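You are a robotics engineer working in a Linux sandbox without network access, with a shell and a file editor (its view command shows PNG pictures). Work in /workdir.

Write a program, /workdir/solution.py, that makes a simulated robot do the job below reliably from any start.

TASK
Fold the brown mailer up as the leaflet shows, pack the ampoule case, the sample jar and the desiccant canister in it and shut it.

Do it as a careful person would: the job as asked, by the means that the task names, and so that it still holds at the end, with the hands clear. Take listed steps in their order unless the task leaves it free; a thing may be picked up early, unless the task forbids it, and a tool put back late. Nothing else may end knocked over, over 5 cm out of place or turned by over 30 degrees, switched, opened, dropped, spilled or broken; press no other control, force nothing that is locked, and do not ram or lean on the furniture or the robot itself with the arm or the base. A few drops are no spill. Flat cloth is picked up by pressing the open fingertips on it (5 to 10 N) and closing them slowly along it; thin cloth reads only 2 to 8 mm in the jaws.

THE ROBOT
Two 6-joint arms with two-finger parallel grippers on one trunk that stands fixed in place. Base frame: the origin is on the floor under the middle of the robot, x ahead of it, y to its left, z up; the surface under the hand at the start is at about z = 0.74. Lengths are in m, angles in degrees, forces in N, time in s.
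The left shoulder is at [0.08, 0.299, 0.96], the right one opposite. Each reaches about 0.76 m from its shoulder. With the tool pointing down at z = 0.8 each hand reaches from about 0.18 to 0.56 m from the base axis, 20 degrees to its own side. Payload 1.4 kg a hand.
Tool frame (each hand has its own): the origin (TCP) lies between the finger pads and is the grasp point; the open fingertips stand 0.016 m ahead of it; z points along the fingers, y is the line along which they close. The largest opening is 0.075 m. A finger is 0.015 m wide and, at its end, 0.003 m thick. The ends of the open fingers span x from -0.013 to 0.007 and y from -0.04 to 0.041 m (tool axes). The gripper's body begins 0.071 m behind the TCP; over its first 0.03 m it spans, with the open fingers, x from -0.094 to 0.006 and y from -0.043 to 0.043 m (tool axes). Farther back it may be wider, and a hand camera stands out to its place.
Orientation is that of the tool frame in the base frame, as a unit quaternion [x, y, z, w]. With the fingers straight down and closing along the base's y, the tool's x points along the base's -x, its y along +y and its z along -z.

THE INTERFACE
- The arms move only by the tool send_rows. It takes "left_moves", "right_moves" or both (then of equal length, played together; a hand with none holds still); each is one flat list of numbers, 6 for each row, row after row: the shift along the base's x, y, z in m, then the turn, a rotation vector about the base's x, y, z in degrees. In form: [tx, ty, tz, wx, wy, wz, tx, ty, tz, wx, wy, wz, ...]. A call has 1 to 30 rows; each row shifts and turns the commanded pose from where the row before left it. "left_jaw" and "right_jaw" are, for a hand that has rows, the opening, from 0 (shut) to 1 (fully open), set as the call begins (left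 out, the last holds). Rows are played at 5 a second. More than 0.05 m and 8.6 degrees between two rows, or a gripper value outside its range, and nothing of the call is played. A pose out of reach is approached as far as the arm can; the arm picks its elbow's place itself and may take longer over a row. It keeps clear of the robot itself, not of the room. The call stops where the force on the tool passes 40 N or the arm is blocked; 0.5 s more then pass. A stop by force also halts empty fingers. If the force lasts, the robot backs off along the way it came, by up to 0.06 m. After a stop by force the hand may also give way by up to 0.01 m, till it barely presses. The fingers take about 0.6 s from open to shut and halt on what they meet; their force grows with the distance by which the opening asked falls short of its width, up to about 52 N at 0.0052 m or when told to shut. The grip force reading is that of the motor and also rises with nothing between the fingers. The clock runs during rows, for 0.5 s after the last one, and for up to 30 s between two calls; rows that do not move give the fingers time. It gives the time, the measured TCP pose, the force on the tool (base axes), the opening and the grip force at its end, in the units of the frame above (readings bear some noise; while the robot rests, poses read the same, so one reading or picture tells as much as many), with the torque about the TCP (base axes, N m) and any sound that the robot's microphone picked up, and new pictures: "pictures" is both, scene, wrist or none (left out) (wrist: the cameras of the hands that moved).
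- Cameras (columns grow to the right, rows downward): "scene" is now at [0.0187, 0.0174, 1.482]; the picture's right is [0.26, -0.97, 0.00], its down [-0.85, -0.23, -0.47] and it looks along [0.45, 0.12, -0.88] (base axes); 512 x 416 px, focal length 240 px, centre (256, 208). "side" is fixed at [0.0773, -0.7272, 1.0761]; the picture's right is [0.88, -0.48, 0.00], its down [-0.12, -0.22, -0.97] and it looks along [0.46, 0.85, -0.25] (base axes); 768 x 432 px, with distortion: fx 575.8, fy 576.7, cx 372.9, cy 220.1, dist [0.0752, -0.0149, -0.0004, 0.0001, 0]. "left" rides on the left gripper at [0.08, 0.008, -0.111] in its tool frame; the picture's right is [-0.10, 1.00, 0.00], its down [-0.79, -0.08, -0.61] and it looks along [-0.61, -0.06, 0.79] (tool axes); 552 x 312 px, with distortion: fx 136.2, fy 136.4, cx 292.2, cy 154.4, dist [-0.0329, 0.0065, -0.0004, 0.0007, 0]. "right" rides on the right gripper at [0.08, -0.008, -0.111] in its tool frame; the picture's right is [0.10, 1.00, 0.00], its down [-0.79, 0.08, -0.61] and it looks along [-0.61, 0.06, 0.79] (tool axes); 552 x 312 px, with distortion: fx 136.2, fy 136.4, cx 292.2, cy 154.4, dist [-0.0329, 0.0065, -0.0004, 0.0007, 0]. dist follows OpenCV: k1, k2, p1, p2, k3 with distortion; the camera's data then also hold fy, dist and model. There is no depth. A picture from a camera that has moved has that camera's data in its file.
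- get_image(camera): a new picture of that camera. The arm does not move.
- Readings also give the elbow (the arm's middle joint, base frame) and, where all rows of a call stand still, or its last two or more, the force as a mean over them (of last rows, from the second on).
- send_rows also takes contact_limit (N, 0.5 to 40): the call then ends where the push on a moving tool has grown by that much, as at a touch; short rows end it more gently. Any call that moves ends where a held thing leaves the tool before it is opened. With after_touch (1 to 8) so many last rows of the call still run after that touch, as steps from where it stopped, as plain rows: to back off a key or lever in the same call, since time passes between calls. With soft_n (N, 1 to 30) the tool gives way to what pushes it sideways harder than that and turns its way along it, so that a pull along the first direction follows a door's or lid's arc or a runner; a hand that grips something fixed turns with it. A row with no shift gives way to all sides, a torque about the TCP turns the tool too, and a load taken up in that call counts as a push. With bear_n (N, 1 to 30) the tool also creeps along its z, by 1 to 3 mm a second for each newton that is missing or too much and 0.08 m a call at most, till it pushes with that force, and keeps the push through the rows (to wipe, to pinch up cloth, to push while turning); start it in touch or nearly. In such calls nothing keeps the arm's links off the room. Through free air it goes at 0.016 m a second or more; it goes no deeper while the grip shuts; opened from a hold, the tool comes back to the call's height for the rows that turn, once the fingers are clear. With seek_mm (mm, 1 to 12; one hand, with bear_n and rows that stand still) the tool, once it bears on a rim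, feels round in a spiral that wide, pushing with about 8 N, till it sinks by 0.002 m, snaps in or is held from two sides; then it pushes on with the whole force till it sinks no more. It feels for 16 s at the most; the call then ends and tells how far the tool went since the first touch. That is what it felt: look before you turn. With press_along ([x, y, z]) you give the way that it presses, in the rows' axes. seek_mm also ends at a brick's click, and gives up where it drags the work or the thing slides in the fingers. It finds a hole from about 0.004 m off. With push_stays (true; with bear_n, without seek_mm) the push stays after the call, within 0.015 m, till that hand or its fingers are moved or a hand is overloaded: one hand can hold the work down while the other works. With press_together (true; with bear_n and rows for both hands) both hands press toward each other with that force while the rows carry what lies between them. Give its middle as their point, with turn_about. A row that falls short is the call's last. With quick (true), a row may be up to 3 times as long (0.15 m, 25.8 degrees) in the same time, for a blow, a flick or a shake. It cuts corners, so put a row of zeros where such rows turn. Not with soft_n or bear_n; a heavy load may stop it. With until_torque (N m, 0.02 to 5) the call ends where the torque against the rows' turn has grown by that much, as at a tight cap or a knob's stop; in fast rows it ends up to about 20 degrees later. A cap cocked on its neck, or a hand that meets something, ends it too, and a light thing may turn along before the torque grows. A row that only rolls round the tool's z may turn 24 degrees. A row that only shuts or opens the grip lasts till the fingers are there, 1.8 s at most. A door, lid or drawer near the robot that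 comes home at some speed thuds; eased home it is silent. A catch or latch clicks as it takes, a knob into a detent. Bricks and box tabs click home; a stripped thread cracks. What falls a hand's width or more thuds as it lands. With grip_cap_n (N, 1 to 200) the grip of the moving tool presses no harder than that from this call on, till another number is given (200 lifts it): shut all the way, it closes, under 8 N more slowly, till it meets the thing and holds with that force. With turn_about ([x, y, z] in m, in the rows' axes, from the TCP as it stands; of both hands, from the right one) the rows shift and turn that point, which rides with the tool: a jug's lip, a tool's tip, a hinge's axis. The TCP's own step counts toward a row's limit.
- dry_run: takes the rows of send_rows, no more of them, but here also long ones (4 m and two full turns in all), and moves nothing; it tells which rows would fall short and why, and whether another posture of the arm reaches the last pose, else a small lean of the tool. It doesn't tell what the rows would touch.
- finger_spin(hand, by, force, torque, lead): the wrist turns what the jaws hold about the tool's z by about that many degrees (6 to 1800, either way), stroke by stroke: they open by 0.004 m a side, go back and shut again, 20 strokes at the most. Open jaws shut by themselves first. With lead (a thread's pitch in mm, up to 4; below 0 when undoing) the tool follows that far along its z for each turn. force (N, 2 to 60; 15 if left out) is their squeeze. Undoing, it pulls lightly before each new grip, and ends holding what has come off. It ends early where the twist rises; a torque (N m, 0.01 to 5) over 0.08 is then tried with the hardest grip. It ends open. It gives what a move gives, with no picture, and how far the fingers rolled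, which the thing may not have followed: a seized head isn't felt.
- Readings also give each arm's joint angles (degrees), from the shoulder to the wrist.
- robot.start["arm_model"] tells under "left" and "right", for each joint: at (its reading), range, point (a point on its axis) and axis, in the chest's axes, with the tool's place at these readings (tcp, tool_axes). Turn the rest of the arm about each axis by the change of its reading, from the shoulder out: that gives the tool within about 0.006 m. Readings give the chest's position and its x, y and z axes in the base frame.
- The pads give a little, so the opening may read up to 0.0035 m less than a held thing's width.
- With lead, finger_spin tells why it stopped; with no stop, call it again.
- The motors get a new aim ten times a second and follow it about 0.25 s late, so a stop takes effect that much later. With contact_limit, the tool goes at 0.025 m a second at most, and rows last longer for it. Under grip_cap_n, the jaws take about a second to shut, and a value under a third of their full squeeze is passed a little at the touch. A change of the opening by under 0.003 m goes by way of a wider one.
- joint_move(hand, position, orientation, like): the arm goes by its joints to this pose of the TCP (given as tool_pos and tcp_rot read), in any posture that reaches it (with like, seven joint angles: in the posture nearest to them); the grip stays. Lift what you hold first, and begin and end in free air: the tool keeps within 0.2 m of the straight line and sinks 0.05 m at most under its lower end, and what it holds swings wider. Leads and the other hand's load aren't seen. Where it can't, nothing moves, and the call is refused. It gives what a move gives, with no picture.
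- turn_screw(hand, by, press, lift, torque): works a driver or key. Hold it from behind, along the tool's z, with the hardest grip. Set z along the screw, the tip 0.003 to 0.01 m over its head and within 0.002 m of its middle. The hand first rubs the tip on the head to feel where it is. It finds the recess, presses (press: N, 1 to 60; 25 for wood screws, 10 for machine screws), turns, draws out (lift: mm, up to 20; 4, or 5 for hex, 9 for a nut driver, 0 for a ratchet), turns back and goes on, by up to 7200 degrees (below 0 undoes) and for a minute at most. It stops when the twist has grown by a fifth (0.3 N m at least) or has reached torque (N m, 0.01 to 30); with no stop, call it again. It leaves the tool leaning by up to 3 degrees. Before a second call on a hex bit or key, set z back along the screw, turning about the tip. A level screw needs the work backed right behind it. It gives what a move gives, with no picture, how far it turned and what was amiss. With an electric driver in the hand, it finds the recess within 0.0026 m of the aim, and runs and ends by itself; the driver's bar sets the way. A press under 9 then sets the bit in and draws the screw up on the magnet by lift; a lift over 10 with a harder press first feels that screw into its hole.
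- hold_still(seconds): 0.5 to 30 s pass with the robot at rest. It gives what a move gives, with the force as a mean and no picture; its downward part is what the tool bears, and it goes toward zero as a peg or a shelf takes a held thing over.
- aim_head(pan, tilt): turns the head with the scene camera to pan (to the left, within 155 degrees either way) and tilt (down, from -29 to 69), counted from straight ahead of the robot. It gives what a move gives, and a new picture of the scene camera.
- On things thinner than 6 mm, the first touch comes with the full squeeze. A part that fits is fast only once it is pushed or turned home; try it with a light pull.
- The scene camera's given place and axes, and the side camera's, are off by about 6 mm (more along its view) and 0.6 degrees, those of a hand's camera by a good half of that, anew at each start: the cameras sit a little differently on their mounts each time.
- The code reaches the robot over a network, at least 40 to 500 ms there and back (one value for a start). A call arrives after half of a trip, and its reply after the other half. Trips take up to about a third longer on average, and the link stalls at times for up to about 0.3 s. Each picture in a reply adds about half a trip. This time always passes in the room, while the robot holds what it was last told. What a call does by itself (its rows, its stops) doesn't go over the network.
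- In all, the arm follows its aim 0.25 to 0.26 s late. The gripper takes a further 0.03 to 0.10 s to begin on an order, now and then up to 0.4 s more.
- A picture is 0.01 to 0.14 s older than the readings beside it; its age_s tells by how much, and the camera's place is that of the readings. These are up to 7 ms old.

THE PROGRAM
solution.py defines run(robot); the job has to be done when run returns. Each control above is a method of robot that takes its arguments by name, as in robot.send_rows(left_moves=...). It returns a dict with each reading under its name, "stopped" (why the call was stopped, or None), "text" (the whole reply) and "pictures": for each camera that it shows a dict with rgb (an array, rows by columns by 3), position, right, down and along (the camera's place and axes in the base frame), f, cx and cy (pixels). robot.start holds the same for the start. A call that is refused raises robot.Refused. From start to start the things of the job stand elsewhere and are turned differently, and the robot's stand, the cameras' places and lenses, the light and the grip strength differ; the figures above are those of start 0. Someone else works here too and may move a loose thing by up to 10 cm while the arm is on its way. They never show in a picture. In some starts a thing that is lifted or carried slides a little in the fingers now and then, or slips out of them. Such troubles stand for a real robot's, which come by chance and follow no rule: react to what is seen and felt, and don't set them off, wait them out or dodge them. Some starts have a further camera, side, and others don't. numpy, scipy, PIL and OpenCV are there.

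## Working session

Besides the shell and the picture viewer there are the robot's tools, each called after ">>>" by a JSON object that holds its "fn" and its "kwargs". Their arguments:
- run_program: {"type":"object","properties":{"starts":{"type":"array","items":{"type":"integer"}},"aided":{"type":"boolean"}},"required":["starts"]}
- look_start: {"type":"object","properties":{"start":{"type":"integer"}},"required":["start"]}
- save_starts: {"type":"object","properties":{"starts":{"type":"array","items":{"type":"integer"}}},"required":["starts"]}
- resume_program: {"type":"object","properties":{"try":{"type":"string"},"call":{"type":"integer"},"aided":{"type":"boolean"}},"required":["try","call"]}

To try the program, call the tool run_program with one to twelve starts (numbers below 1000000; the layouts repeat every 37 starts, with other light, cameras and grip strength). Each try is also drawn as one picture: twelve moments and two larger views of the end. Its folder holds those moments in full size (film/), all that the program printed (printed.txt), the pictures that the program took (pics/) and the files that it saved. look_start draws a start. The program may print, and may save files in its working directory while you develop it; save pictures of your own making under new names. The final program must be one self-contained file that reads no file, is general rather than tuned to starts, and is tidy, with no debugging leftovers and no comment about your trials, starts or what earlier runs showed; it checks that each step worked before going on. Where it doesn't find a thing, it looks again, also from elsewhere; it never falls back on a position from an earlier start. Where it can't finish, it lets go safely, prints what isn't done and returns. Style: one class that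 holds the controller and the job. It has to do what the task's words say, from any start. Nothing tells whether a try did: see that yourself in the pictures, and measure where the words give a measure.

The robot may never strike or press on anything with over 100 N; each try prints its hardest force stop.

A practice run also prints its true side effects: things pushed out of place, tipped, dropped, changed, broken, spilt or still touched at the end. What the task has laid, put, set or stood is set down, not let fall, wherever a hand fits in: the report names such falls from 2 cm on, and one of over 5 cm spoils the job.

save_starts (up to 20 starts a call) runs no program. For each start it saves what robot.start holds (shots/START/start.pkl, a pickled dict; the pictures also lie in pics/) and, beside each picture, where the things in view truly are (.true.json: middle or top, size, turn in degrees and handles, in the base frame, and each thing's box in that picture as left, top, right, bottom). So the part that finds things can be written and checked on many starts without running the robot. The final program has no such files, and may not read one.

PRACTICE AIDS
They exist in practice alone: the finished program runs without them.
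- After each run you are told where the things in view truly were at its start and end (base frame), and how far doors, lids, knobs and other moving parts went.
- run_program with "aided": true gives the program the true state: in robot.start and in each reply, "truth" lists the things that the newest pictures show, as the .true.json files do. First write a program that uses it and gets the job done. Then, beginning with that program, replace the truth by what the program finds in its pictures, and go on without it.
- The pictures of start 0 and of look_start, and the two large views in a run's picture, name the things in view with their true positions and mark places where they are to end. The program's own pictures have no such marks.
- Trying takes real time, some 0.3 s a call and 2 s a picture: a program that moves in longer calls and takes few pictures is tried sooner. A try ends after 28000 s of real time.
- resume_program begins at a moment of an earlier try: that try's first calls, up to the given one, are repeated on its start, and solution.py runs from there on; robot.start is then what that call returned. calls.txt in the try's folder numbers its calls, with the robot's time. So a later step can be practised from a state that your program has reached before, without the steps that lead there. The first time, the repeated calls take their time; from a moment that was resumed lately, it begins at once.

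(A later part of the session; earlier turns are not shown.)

View /workdir/v/a.png

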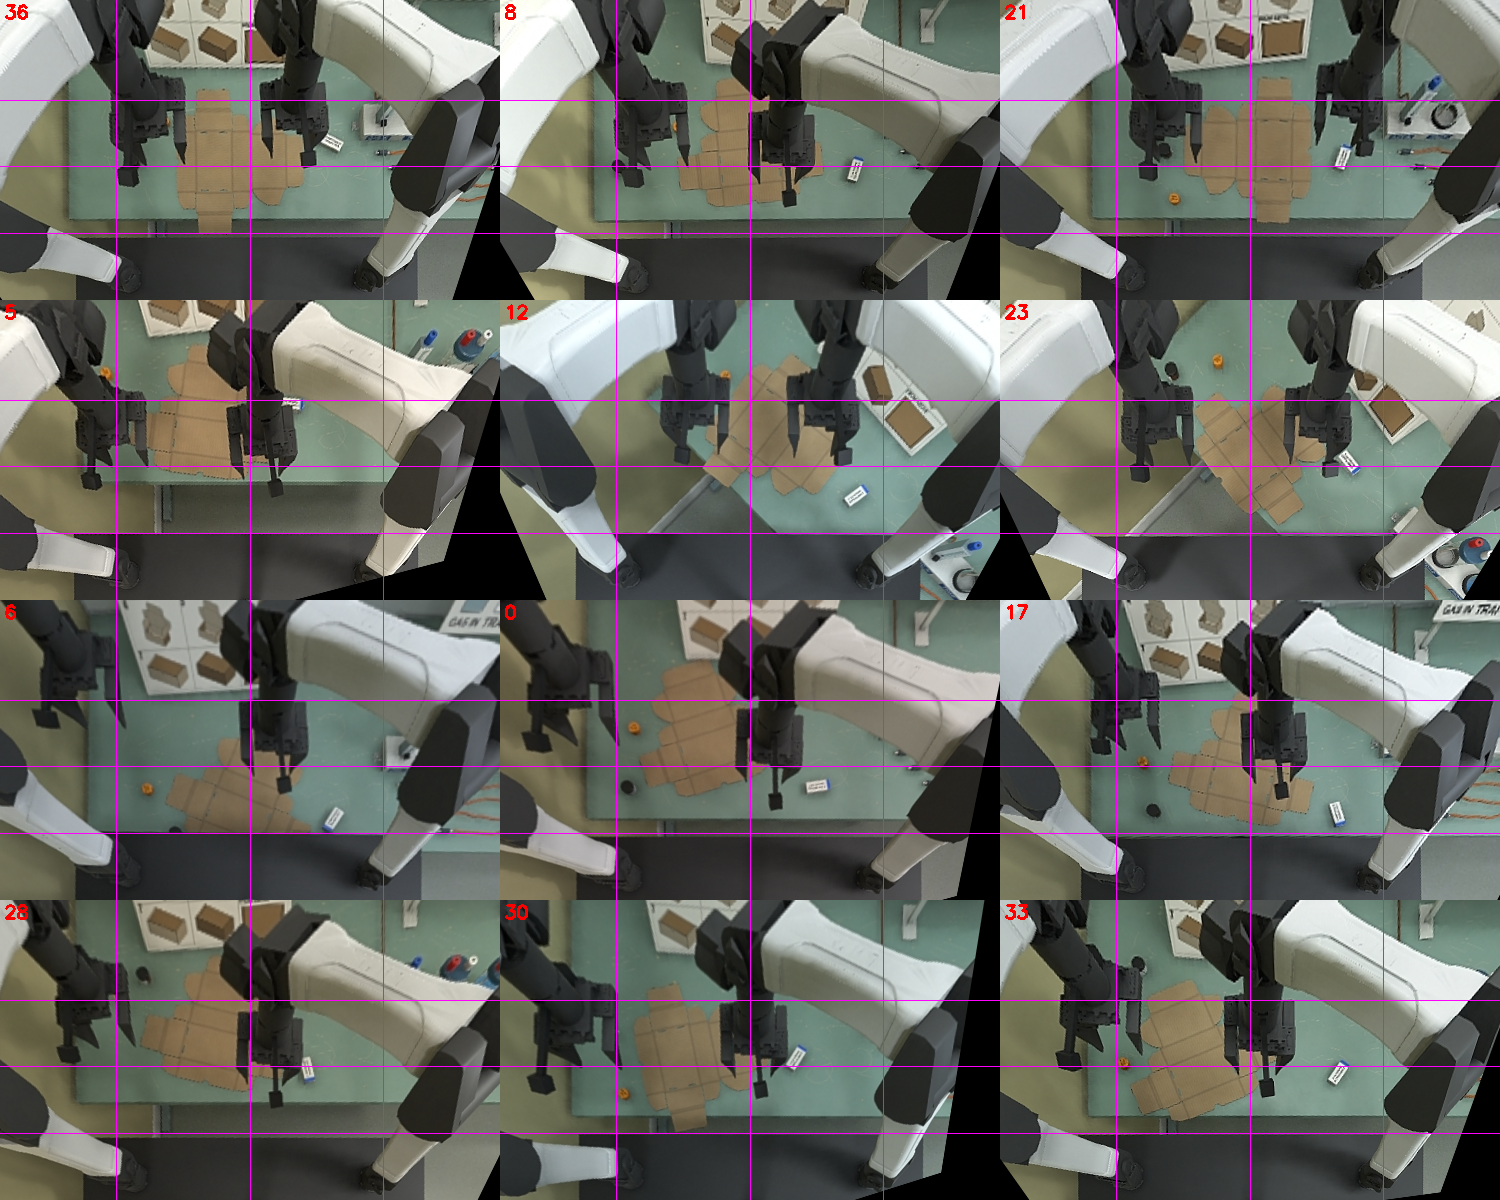

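```bash
cd /workdir; ls; wc -l *.py; cat core.py
```

```text
__pycache__
box.py
cal.pkl
core.py
dev.py
exp.py
expA.py
fit0.py
geo.py
id1.py
id2.py
id3.py
kin.py
lab.py
mock.py
out.txt
pics
plot.py
runs
s1.pkl
s2.pkl
s3.pkl
s4.pkl
shots
solution.py
st
start0
steps.py
t1.py
t2.py
t3.py
t4.py
t5.py
t6.py
t7.py
tr.py
v
   34 box.py
  605 core.py
   86 dev.py
    5 exp.py
   48 expA.py
   47 fit0.py
   16 geo.py
   19 id1.py
   21 id2.py
   31 id3.py
   48 kin.py
  152 lab.py
   49 mock.py
   16 plot.py
    8 solution.py
  129 steps.py
   17 t1.py
   20 t2.py
   13 t3.py
   54 t4.py
   16 t5.py
   12 t6.py
   20 t7.py
    7 tr.py
 1473 total
"""Fold a roll-end mailer, pack it and shut it.  Lengths are in mm, angles in degrees, forces in N."""
import re

import cv2
import numpy as np
from scipy.ndimage import gaussian_filter, map_coordinates
from scipy.spatial.transform import Rotation

inv, norm = np.linalg.inv, np.linalg.norm

# ---------------------------------------------------------------- geometry


def rot(vector):
    return cv2.Rodrigues(np.radians(np.asarray(vector, float)))[0]


def rotvec(matrix):
    return Rotation.from_matrix(matrix[:3, :3]).as_rotvec(degrees=True)


def pose(position=(0, 0, 0), matrix=np.eye(3)):
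    out = np.eye(4)
    out[:3, :3], out[:3, 3] = matrix, position
    return out


def nudge(six):
    return pose(six[:3], rot(six[3:]))


def about(point, vector):
    matrix = rot(vector)
    return pose(point - matrix @ point, matrix)


def apply(frame, points):
    return np.asarray(points, float) @ frame[:3, :3].T + frame[:3, 3]


def blend(a, b, t):
    return pose(a[:3, 3] + t * (b[:3, 3] - a[:3, 3]), rot(t * rotvec(b @ inv(a))) @ a[:3, :3])


def wrap(angle):
    return (angle + 180) % 360 - 180


def cosd(angle):
    return np.cos(np.radians(angle))


def sind(angle):
    return np.sin(np.radians(angle))


def atand(y, x):
    return np.degrees(np.arctan2(y, x))


def attitude(heading, pitch=0, lean=0):
    """Hand whose camera looks along heading; pitch swings its tip ahead, lean swings it to the left."""
    return rot((0, 0, heading)) @ rot((lean, 0, 0)) @ rot((0, 180 - pitch, 0))


def project(picture, points):
    """Pixels of points given in the camera's frame."""
    depth = np.maximum(points[..., 2], 1e-3)
    a, b = points[..., 0] / depth, points[..., 1] / depth
    if 'dist' in picture:
        k1, k2, p1, p2, k3 = picture['dist']
        r = np.minimum(a * a + b * b, 8)
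        s = 1 + r * (k1 + r * (k2 + r * k3))
        a, b = a * s + 2 * p1 * a * b + p2 * (r + 2 * a * a), b * s + p1 * (r + 2 * b * b) + 2 * p2 * a * b
    return np.stack([picture['f'] * a + picture['cx'], picture.get('fy', picture['f']) * b + picture['cy']], -1)


def sample(image, pixels, outside=np.nan):
    return map_coordinates(image, [pixels[..., 1], pixels[..., 0]], order=1, cval=outside)


# ---------------------------------------------------------------- the arms

HANDS = ('left', 'right')
SIDE, OTHER = {'left': 1, 'right': -1}, {'left': 'right', 'right': 'left'}
TABLE = 740.0
TIP = pose((1, -0.7, 16))                                     # middle of the fingertips in the tool frame
UPPER, FORE, FORE_BEND = 264.0, np.hypot(245, 60), atand(60, 245)
STIFFNESS = np.radians([80, 70, 80, 16, 16, 10]) * 1000       # N mm per degree
FRICTION = np.array([0.3, 0.72, 0.52, 0.48, 0.52, 0.45])      # degrees by which each joint trails
FLEX = 0.09                                                   # give of the links, as a share of the joints'
LOWEST, HIGHEST = np.array([-148, -88, 2, -88, 2, -118]), np.array([173, 118, 175, 88, 178, 118])
# A finger's outline as its camera sees it: height along the tool, thickness, slanted edge.
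FINGER = np.array([[12, 6, 0, -6, -12, -20, -28, -36, -44],
                   [3.22, 4.19, 5.25, 6.31, 7.55, 10.74, 14.08, 17.43, 20.77],
                   [-7.28, -12.69, -17.86, -21.71, -25.56, -30.65, -35.86, -41.87, -47.39]]).T
# Points on the outline of the shut fingers, from their tips.
SHUT = np.array([(x, s * np.interp(-z, -FINGER[:, 0], FINGER[:, 1]), z - 16) for z in range(16, -45, -2) for s in (1, -1)
                 for x in (5, np.interp(-z, -FINGER[:, 0], FINGER[:, 2]) - 1)])


def forward(hand, angles):
    """Tool pose, and a point on and the direction of each joint's axis."""
    s = SIDE[hand]
    points = np.array([[60, 300 * s, 920], [80, 300 * s, 960], [80, 300 * s, 1224], [325, 300 * s, 1284],
                       [399, 300 * s, 1284], [399, 300 * s, 1284]], float)
    axes = np.array([[0, 0, -s], [0, 1, 0], [0, 1, 0], [0, 1, 0], [0, 0, s], [-s, 0, 0]], float)
    frame = np.eye(4)
    for i, angle in enumerate(angles - np.array([0, 0, 90, 0, 90, 0])):
        step = about(points[i], axes[i] * angle)
        points[i], axes[i] = apply(frame, points[i]), frame[:3, :3] @ axes[i]
        frame = frame @ step
    return frame @ pose((565.4, 300 * s, 1240), rot((0, 90, 0))), points, axes


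def inverse(hand, tool):
    """Joint angles for a tool pose, and how much reach is left."""
    s, x, z = SIDE[hand], tool[:3, 0], tool[:3, 2]
    wrist = tool[:3, 3] - 166.4 * z - 44 * x - (60, 300 * s, 960)
    azimuth = atand(wrist[1], wrist[0])
    out, across = np.array([cosd(azimuth), sind(azimuth), 0]), np.array([-sind(azimuth), cosd(azimuth), 0])
    link = z - across * (z @ across)
    link /= norm(link)
    down = np.cross(across, link)
    r, h = (wrist - 74 * link) @ out - 20, (wrist - 74 * link)[2]
    span = min(np.hypot(r, h), UPPER + FORE - 1e-3)
    rise = atand(h, r) + np.degrees(np.arccos(np.clip((UPPER ** 2 + span ** 2 - FORE ** 2) / (2 * UPPER * span), -1, 1)))
    q2 = 90 - rise
    q3 = 90 + FORE_BEND - q2 - atand(h - UPPER * sind(rise), r - UPPER * cosd(rise))
    q4 = wrap(90 - atand(link[2], link @ out) - q2 - q3)
    q5 = 90 + s * np.degrees(np.arcsin(z @ across))
    q6 = -s * atand(np.cross(down, x) @ z, down @ x)
    return np.array([-s * azimuth, q2, q3, q4, q5, q6]), UPPER + FORE - np.hypot(r, h)


# ---------------------------------------------------------------- the mailer
# Its frame: origin under the middle of the floor, u along its length, v toward the lid, z up.

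CARD = 3.0
SPRING = 1.15                                                 # N mm that each mm of a crease bears


def make_panels():
    """name: (parent, point on its crease, crease direction, anticlockwise outline) in the flat blank."""
    def both(half):
        return half + [(-u, v) for u, v in half[::-1] if u]

    panels = {'floor': (None, None, None, both([(93.3, -54), (93.3, 54)])),
              'front': ('floor', (0, -54), (-1, 0), both([(0, -101.5), (7, -104.4), (10, -111.3), (90, -111.3), (90, -54)])),
              'back': ('floor', (0, 54), (1, 0), both([(90, 54), (90, 112.2)])),
              'lid': ('back', (0, 112.2), (1, 0), both([(82, 112.2), (82, 216.8)])),
              'tuck': ('lid', (0, 216.8), (1, 0), both([(77, 216.8), (77, 250), (72, 262.5), (59, 268)]))}
    ear = [(90, 56.5), (135, 57), (138, 60), (138, 94), (118, 108.5), (90, 109.5)]
    wing = [(82, 113), (96, 118), (110, 130), (121, 146), (130, 165), (130, 193), (82, 209)]
    inner = [(158, -51), (213.5, -48.5), (213.5, -38), (216.5, -36), (216.5, -20), (213.5, -18)]
    for hand, s in (('left', -1), ('right', 1)):
        for name, parent, outline in (
                ('front ear', 'front', [(u, -v) for u, v in ear[:1] + ear[:0:-1]]), ('back ear', 'back', ear),
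                ('wing', 'lid', wing), ('outer', 'floor', [(93.3, -56), (151.3, -54.5), (151.3, 54.5), (93.3, 56)]),
                ('rim', hand + ' outer', [(151.3, -51.5), (158, -51), (158, 51), (151.3, 51.5)]),
                ('inner', hand + ' rim', inner + [(u, -v) for u, v in inner[::-1]])):
            panels[hand + ' ' + name] = (parent, (s * outline[0][0], 0), (0, -s), [(s * u, v) for u, v in outline[::s]])
    return panels


PANELS = make_panels()
NAMES = list(PANELS)


def radius_of(name, points):
    """How far points of the flat blank lie from a panel's crease."""
    _, point, (a, b), _ = PANELS[name]
    return (np.asarray(points) - point) @ (-b, a)


LENGTH = {name: np.ptp(np.array(outline)[abs(radius_of(name, outline)) < 0.1] @ axis)
          for name, (parent, _, axis, outline) in PANELS.items() if parent}


def make_blank():
    """A map of which panel lies where, points along the panels' edges, and which creases carry which panel."""
    chart = np.full((800, 900), -1, np.int16)
    edges, carried = [], np.eye(len(NAMES), dtype=bool)
    for k, (parent, _, _, outline) in enumerate(PANELS.values()):
        outline = np.array(outline, float)
        cv2.fillPoly(chart, [np.round((outline + (225, 120)) * 2).astype(np.int32)], k)
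        if parent:
            carried[k] |= carried[NAMES.index(parent)]
        for a, b in zip(outline, np.roll(outline, -1, 0)):
            length = norm(b - a)
            along = (b - a) / length
            edges += [[k, *(a + t * along), along[1], -along[0]]
                      for t in np.linspace(2.5, length - 2.5, max(int(length / 5), 1)) if length > 6]
    return chart, np.array(edges), carried


CHART, EDGES, CARRIED = make_blank()


def panel_frames(box, angles):
    """Where each panel's part of the flat blank has gone."""
    frames = [box]
    for (parent, point, axis, _), angle in zip(list(PANELS.values())[1:], angles):
        frames.append(frames[NAMES.index(parent)] @ about(np.r_[point, CARD / 2], np.r_[axis, 0] * angle))
    return np.array(frames)


def panel_at(points):
    """The number of the panel at each of these points of the flat blank, or -1."""
    cell = np.clip(np.round((points[..., :2] + (225, 120)) * 2), 0, (899, 799)).astype(int)
    return CHART[cell[..., 1], cell[..., 0]]


def hinge_at(point, outward, rising=(0, 0, 1)):
    """A frame on a crease: x runs out along the unfolded panel, y the way it is folded."""
    return pose(point, np.array([outward, rising, np.cross(outward, rising)], float).T)


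def around(hinge, angle, radius, matrix, back=0, push=0, grip=0):
    """A waypoint behind a panel at that angle, pushing it on, and toward its crease with grip."""
    frame = hinge @ pose(matrix=rot((0, 0, angle)))
    return apply(frame, (radius, -back, 0)), matrix, frame[:3, :3] @ (-grip, push, 0)


def first_hit(frames, eye, points):
    """For rays from the eye through points: where they first meet card, as a share of the way to the point."""
    best = np.full(len(points), np.inf)
    for k, frame in enumerate(inv(frames)):
        a, ray = apply(frame, eye), (points - eye) @ frame[:3, :3].T
        t = (CARD / 2 - a[2]) / np.where(abs(ray[:, 2]) < 1e-6, 1e-6, ray[:, 2])
        best = np.where((panel_at(a + t[:, None] * ray) == k) & (t > 0), np.minimum(best, t), best)
    return best


# ---------------------------------------------------------------- what is estimated
# Per arm: joint offsets, base, tool and camera mount; the head camera; one picture's own error; the mailer.

ARM = {'left': slice(0, 24), 'right': slice(24, 48)}
HEAD, SHOT, BOX, CREASES = slice(48, 54), slice(54, 60), slice(60, 63), slice(63, 62 + len(NAMES))
ARM_MEAN = [0, 0.5, 0.8, 0, 0, 0] + [0, 0, 0, 0, -0.9, 0] + [0, 0, -2, 0, 0, 0] + [0] * 6
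ARM_SPREAD = [0.4, 0.5, 0.5, 2, 1.6, 1.6] + [10, 3, 3, 0.4, 0.4, 0.4] + [1, 1, 1, 0.3, 0.3, 1] + [2.5, 2.5, 5] + [0.25] * 3
SHOT_SPREAD = [0.7] * 3 + [0.2] * 3


class Setback(Exception):
    """A step did not work."""


class Packer:
    def __init__(self, robot):
        self.robot, self.now = robot, robot.start
        self.x = np.r_[ARM_MEAN, ARM_MEAN, np.zeros(CREASES.stop - 48)]
        self.cov = np.diag(np.r_[ARM_SPREAD, ARM_SPREAD, [5] * 3, [0.5] * 3, SHOT_SPREAD, 8, 8, 2,
                                 [0.3] * (len(NAMES) - 1)] ** 2)
        self.mount = {h: inv(self.read(h)) @ self.stated(self.now['pictures'][h]) for h in HANDS}
        self.sent, self.aim, self.angles, self.slack = {}, {}, {}, {}
        for hand in HANDS:
            self.restart(hand)

    # ------------------------------------------------------------ readings and estimates

    def read(self, hand):
        return pose(1000 * np.array(self.now[hand + '_tool_pos']),
                    Rotation.from_quat(self.now[hand + '_tcp_rot']).as_matrix())

    def gap(self, hand):
        return 1000 * self.now[hand + '_finger_gap']

    @staticmethod
    def stated(picture):
        axes = np.array([picture[k] for k in ('right', 'down', 'along')]).T
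        return pose(1000 * np.array(picture['position']), Rotation.from_matrix(axes).as_matrix())

    def arm_errors(self, hand, x):
        e, base = x[ARM[hand]], np.array([60, 300 * SIDE[hand], 920])
        return e[:6], pose(e[6:9]) @ about(base, e[9:12]), nudge(e[12:18]), nudge(e[18:])

    def tool(self, hand, angles, x):
        offsets, base, tool, _ = self.arm_errors(hand, x)
        return base @ forward(hand, angles + offsets)[0] @ tool

    def tip(self, hand):
        """Where the fingertips really are."""
        return self.tool(hand, inverse(hand, self.read(hand))[0] - FLEX * self.strain(hand), self.x) @ TIP

    def strain(self, hand):
        """How far a load holds each joint back from its command."""
        return inverse(hand, self.sent[hand])[0] - self.slack[hand] - inverse(hand, self.read(hand))[0]

    def levers(self, hand, angles):
        tool, points, axes = forward(hand, angles)
        return np.cross(axes, (tool @ TIP)[:3, 3] - points)

    def effort(self, hand):
        """The force with which the fingertips push, in the mailer's frame."""
        levers = self.levers(hand, inverse(hand, self.read(hand))[0]) / (STIFFNESS * FRICTION)[:, None]
        return np.linalg.lstsq(levers, self.strain(hand) / FRICTION, rcond=None)[0] @ self.box()[:3, :3]

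    def where(self, hand, frame=np.eye(4)):
        """The fingertips in a frame that is given in the mailer's."""
        return (inv(self.box() @ frame) @ self.tip(hand))[:3, 3]

    def motor_angles(self, hand, tip):
        offsets, base, tool, _ = self.arm_errors(hand, self.x)
        angles, reach = inverse(hand, inv(base) @ tip @ inv(tool @ TIP))
        return angles - offsets, reach

    def box(self, x=None):
        px, py, yaw = (self.x if x is None else x)[BOX]
        return pose((px, py, TABLE), rot((0, 0, yaw)))

    def crease(self, name):
        return self.x[CREASES.start + NAMES.index(name) - 1]

    def assume(self, part, mean, spread):
        """Forget what was known of a part of the estimate and start it anew."""
        if isinstance(part, str):
            part = slice(CREASES.start + NAMES.index(part) - 1, CREASES.start + NAMES.index(part))
        self.x[part] = mean
        self.cov[part, :] = self.cov[:, part] = 0
        self.cov[part, part] = np.diag(np.broadcast_to(np.square(spread), self.x[part].shape))

    def loosen(self, shift, turn):
        """The mailer may have moved by about so much."""
        self.cov[BOX, BOX] += np.diag([shift, shift, turn]) ** 2

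    # ------------------------------------------------------------ seeing
< truncated lines 392-414 >

    @staticmethod
    def edge_motion(picture, camera, points, along, outward):
        """Pixels of edge points, the edge's normals there, and how a twist moves them along these."""
        back = inv(camera)
        pixels, *moved = [project(picture, apply(back, points + 0.1 * d)) for d in (0, along, outward, *np.eye(3))]
        tangent, out, *shifts = 10 * (np.array(moved) - pixels)
        normal = tangent[:, ::-1] * (1, -1) / (norm(tangent, axis=1)[:, None] + 1e-9)
        normal *= np.sign((normal * out).sum(1))[:, None]
        gain = (np.array(shifts) * normal).sum(2).T
        return pixels, normal, gain, np.c_[gain, np.cross(points, gain)]

    def card_edges(self, picture, x):
        """The mailer's outline as the picture should show it."""
        camera, frames = self.camera(picture, x), panel_frames(self.box(x), x[CREASES])
        eye, panel = camera[:3, 3], EDGES[:, 0].astype(int)
        u, v, up, origin = frames[panel][:, :3].transpose(2, 0, 1)
        middle = origin + EDGES[:, 1:2] * u + EDGES[:, 2:3] * v + CARD / 2 * up
        outward = EDGES[:, 3:4] * u + EDGES[:, 4:5] * v
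        hidden_cut = ((eye - middle) * outward).sum(1) < 0
        points = middle + up * (CARD / 2 * hidden_cut * np.sign(((eye - middle) * up).sum(1)))[:, None]
        pixels, normal, gain, motion = self.edge_motion(picture, camera, points, np.cross(up, outward), outward)
        pixel = gain / ((gain * gain).sum(1)[:, None] + 1e-9)
        seen = (apply(inv(camera), points)[:, 2] > 30) & np.isfinite(sample(picture['light'], pixels))
        keep = np.flatnonzero(seen)
        behind, beside, within = (first_hit(frames, eye, middle[keep] + k * pixel[keep]) for k in (1.5, 4, -2))
        keep = keep[np.isinf(behind) & np.isinf(beside) & np.isfinite(within)]
        parts = (ARM[picture['name']] if picture['name'] in HANDS else HEAD, SHOT)
        twists = self.twists(self.box, x, BOX) - self.twists(lambda y: self.camera(picture, y), x, parts)
        jacobian = motion[keep] @ twists
        for k, (_, point, axis, _) in enumerate(list(PANELS.values())[1:], 1):
            spin = np.radians(frames[k][:3, :2] @ axis)
            twist = np.r_[np.cross(apply(frames[k], (*point, CARD / 2)), spin), spin]
            jacobian[:, CREASES.start + k - 1] = motion[keep] @ twist * CARRIED[panel[keep], k]
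        return pixels[keep], normal[keep], jacobian, panel[keep]

    def finger_edges(self, picture, x):
        """The open fingers' outline as their own camera should show it."""
        hand, half = picture['name'], self.gap(picture['name']) / 2
        z, thick, slant = FINGER.T
        lines = []
        for s in (1, -1):
            for line, out in ((np.c_[6 + 0 * z, s * (half + thick), z], s), (np.c_[slant, s * half + 0 * z, z], -s)):
                lines += [(p, line[-1] - line[0], (0, out, 0)) for p in line]
            lines += [((5, s * (half + 0.8), 16), (0, 1, 0), (0, 0, 1))] * 4
        points, along, outward = np.array(lines, float).transpose(1, 0, 2)

        def mount(y):
            return self.mount[hand] @ nudge(y[ARM[hand]][18:])

        pixels, normal, _, motion = self.edge_motion(picture, mount(x), points + (0, -0.7, 0), along, outward)
        return pixels, normal, -motion @ self.twists(mount, x, np.r_[ARM[hand]][18:]), np.zeros(len(pixels), int)

    @staticmethod
    def edge_offsets(image, light, pixels, normal, reach):
        """How far out along each normal the image falls most steeply; nan where no edge shows."""
        steps = np.arange(-reach.max() - 1.5, reach.max() + 1.51, 0.25)
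        line = pixels[:, None] + steps[None, :, None] * normal[:, None]
        profile, steps = sample(image, line), steps[6:-6]
        fall = np.nan_to_num(profile[:, :-12] - profile[:, 12:])
        if light is not None:
            shade = sample(light, line, 0)
            fall[np.minimum(shade[:, :-12], shade[:, 12:]) < 0.4 * np.nanmedian(shade[:, 0])] = 0
        best = (fall * np.exp(-0.5 * (steps / reach[:, None]) ** 2) * (abs(steps) <= reach[:, None])).argmax(1)
        peak = fall[np.arange(len(best)), best]
        weight = np.clip(fall - 0.6 * peak[:, None], 0, None) * (abs(np.arange(len(steps)) - best[:, None]) < 8)
        return np.where(peak > 12, (weight * steps).sum(1) / (weight.sum(1) + 1e-9), np.nan)

    def fit(self, picture, edges, image, light=None, noise=1.0):
        """Refine the estimate until the edges lie where the picture has them; gives their last offsets."""
        self.assume(SHOT, 0, SHOT_SPREAD)
        prior, x = inv(self.cov), self.x.copy()
        for share in (1, 0.7, 0.45, 0.3, 0.15, 0.05):
            pixels, normal, jacobian, panel = edges(picture, x)
            if len(pixels) < 10:
                return np.zeros(0), np.zeros(0, int)
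            spread = np.sqrt(((jacobian @ self.cov) * jacobian).sum(1))
            reach = np.clip(2 + 2.5 * share * np.minimum(spread, 10), 2.5, None)
            offsets = self.edge_offsets(image, light, pixels, normal, reach)
            found = np.isfinite(offsets)
            a, b, scale = jacobian[found], offsets[found], reach[found] / 4
            step = np.zeros(len(x))
            for width in (3, 2, 1, 1, 1):
                weight = 1 / (1 + ((b - a @ step) / (width * scale)) ** 2) / noise ** 2
                information = prior + a.T @ (a * weight[:, None])
                step = np.linalg.solve(information, a.T @ (weight * b) - prior @ (x - self.x))
            x += step
        self.x, self.cov = x, inv(information)
        self.cov = (self.cov + self.cov.T) / 2
        return offsets - jacobian @ step, panel

    def fit_card(self, picture):
        return self.fit(picture, self.card_edges, picture['brown'], picture['light'])

    def fit_fingers(self, picture):
        return self.fit(picture, self.finger_edges, -picture['light'], noise=0.5)

    # ------------------------------------------------------------ moving

    def restart(self, hand):
        """Take the hand's present place as the one it was sent to."""
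        self.sent[hand] = self.read(hand)
        self.angles[hand], self.slack[hand] = inverse(hand, self.sent[hand])[0], np.zeros(6)
        self.aim[hand] = (self.tip(hand), np.zeros(3))

    def at(self, point, matrix, force=(0, 0, 0)):
        """A waypoint given in the mailer's frame: fingertips there, pushing with that force."""
        box = self.box()
        return box @ pose(point, matrix), box[:3, :3] @ force

    def command(self, hand, tip, force):
        """The pose to send so that the soft, sticky joints bring the fingertips there and push with that force."""
        angles = self.motor_angles(hand, tip)[0]
        angles = angles + (1 + FLEX) * self.levers(hand, angles) @ force / STIFFNESS
        self.slack[hand] = np.clip(self.slack[hand] + 3 * (angles - self.angles[hand]), -FRICTION, FRICTION)
        self.angles[hand] = angles
        return forward(hand, angles + self.slack[hand])[0]

    def route(self, hand, waypoints, step):
        """The waypoints with enough others between them for one row each."""
        path, (a, pull) = [], self.aim[hand]
        for b, push in waypoints:
            count = int(max(norm(b[:3, 3] - a[:3, 3]) / step, norm(rotvec(b @ inv(a))) / 6.5, norm(push - pull) / 5) + 0.99)
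            path += [(blend(a, b, t), pull + t * (push - pull)) for t in np.linspace(0, 1, max(count, 1) + 1)[1:]]
            a, pull = b, push
        return path

    def plan_rows(self, routes, rest, braced):
        """The rows for these routes, each with the number of its waypoint; a braced hand pushes against the other."""
        rows = []
        for i in range(max(map(len, routes.values())) + rest):
            goals = {}
            for hand, route in routes.items():
                self.aim[hand] = route[min(i, len(route) - 1)]
                goals[hand] = self.command(hand, *self.aim[hand])
                if braced:
                    tip, press = self.aim[braced]
                    goals[braced] = self.command(braced, tip, press - self.aim[hand][1] * (0.5, 0.5, 0))
            steps = {h: np.r_[(goal - self.sent[h])[:3, 3] / 1000, rotvec(goal @ inv(self.sent[h]))]
                     for h, goal in goals.items()}
            parts = 1 + int(max(max(norm(s[:3]) / 0.049, norm(s[3:]) / 8.5) for s in steps.values()))
            rows += parts * [(i, {h: s / parts for h, s in steps.items()})]
            self.sent.update(goals)
        return rows

    def move(self, paths, step=35, jaws=None, rest=0, braced=None, pictures='none', again=2, **options):
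        """Take one or both hands through their waypoints; gives why they stopped early, or None."""
        routes = {hand: self.route(hand, waypoints, step) for hand, waypoints in paths.items()}
        rows = self.plan_rows(routes, rest, braced)
        for first in range(0, len(rows), 30):
            call = {h + '_moves': [float(v) for _, row in rows[first:first + 30] for v in row[h]] for h in rows[0][1]}
            call.update({h + '_jaw': gap / 75 for h, gap in (jaws or {}).items()}, **options)
            self.now = self.robot.send_rows(pictures=pictures if first + 30 >= len(rows) else 'none', **call)
            reason = self.now['stopped']
            if reason:
                holding = {h: [(tip, 0.9 * push)] for h, (tip, push) in self.aim.items() if h not in paths and push.any()}
                for hand in HANDS:
                    self.restart(hand)
                if holding and again:
                    self.move(holding, again=0)
                row = re.search(r'row (\d+)', reason)
                if again and row and any(f'({h} hand)' in reason for h in holding):
                    done = rows[min(first + int(row[1]) - 1, len(rows) - 1)][0]
                    rest_of = {h: route[min(done, len(route) - 1):] for h, route in routes.items()}
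                    return self.move(rest_of, step, jaws, rest, braced, pictures, again - 1, **options)
                return reason
            if 'out of reach' in self.now['text']:
                for hand in paths:
                    self.restart(hand)
                return 'out of reach'
        return None

    def go(self, hand, waypoints, step=35, jaw=None, **options):
        return self.move({hand: [self.at(*w) for w in waypoints]}, step, None if jaw is None else {hand: jaw}, **options)

    def reaches(self, hand, tip, spare=12):
        angles, reach = self.motor_angles(hand, tip)
        ends = apply(tip, [(0, 0, 0), (88, 0, -137), (-95, 0, -100), (-45, 0, -200)])
        return (reach > spare and (angles > LOWEST + 4).all() and (angles < HIGHEST - 4).all()
                and ((ends[:, 0] > 215) | (ends[:, 2] > 875)).all())

    def travel(self, hand, tip, jaw=None, **options):
        """Go there by the joints, so that the wrist turns the way that it can."""
        a, b = self.motor_angles(hand, self.aim[hand][0])[0], self.motor_angles(hand, tip)[0]
        shares = np.linspace(0, 1, int(abs(b - a).max() / 25) + 2)[1:]
        path = [self.tool(hand, a + t * (b - a), self.x) @ TIP for t in shares]
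        for t, way in zip(shares, path):
            way[:3, 3] = blend(self.aim[hand][0], tip, t)[:3, 3]
        return self.move({hand: [(way, np.zeros(3)) for way in path]}, 45, None if jaw is None else {hand: jaw}, **options)

    # ------------------------------------------------------------ folding

    def frame(self, name, **changes):
        """A panel's frame in the mailer's, with some creases at other angles than now."""
        return panel_frames(np.eye(4), [changes.get(n, self.crease(n)) for n in NAMES[1:]])[NAMES.index(name)]

    @staticmethod
    def standoff(name, spot, matrix):
        """How far behind a spot of a panel the tips of shut fingers are when the fingers touch it."""
        outline = SHUT @ matrix.T
        over = panel_at(outline + (*spot[:2], 0)) == NAMES.index(name)
        over[:4] = True
        return outline[over, 2].max()

    def behind(self, name, angle, spot, matrix, push=0):
        """A waypoint with the shut fingers at that spot of a panel's outside, when it is folded by that angle."""
        frame = self.frame(name, **{name: angle})
        return apply(frame, (*spot, -self.standoff(name, spot, frame[:3, :3].T @ matrix))), matrix, push * frame[:3, 2]

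    def felt(self, hand, name, angle):
        """The angle, near the given one, at which a panel lies against the fingers, and the spot that they touch."""
        for _ in range(4):
            tip = inv(self.box() @ self.frame(name, **{name: angle})) @ self.tip(hand)
            angle += atand(tip[2, 3] + self.standoff(name, tip[:2, 3], tip[:3, :3]), radius_of(name, tip[:2, 3]))
        return angle, tip[:2, 3]

    def bend(self, hand, name, angle, goal, spot, matrix, stride=25, extra=0):
        """Push a panel round its crease in strides, each with the force that the last one showed to be needed."""
        needed = SPRING * LENGTH[name] / radius_of(name, spot)
        for _ in range(int((goal - angle) / stride) + 5):
            aim = min(angle + stride, goal + 2)
            self.go(hand, [self.behind(name, a, spot, matrix, needed + extra) for a in np.linspace(angle, aim, 4)[1:]],
                    step=15, braced=OTHER[hand])
            angle, reached = self.felt(hand, name, aim)
            push = self.effort(hand) @ self.frame(name, **{name: angle})[:3, 2]
            extra = np.clip(push - needed, -1.5, 12)
            self.note('bend', int(aim), int(angle), reached.astype(int), push)
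            if angle > goal - 3:
                break
        return angle

    def polar(self, hand, hinge, back=0):
        """Angle and radius round a crease of the card that the fingertips stand so far behind."""
        x, y, _ = self.where(hand, hinge)
        radius = np.sqrt(max(x * x + y * y - back * back, 1))
        return (atand(y, x) + atand(back, radius) + 90) % 360 - 90, radius

    def swing(self, hand, hinge, radius, goal, matrix, length, back=4, grip=0, stride=22, slip=14, extra=0):
        """Push a panel round its crease in strides, each with the force that the last one showed to be needed."""
        def needed(angle):
            return SPRING * length * min(angle / 12, 1) / radius

        angle = self.polar(hand, hinge, back)[0]
        for _ in range(int((goal - angle) / stride) + 5):
            aim = min(angle + stride, goal + 2)
            self.go(hand, [around(hinge, a, radius, matrix, back, needed(a) + extra, grip)
                           for a in np.linspace(max(angle, 0), aim, 4)[1:]], step=15, braced=OTHER[hand])
            angle, reached = self.polar(hand, hinge, back)
            extra = np.clip(self.effort(hand) @ hinge[:3, :3] @ (-sind(angle), cosd(angle), 0) - needed(angle), -1.5, 12)
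            self.note('swing', hand, aim, angle, reached, extra, needed(angle))
            if abs(reached - radius) > slip:
                return False
            if angle > goal - 3:
                return True
        return False
```

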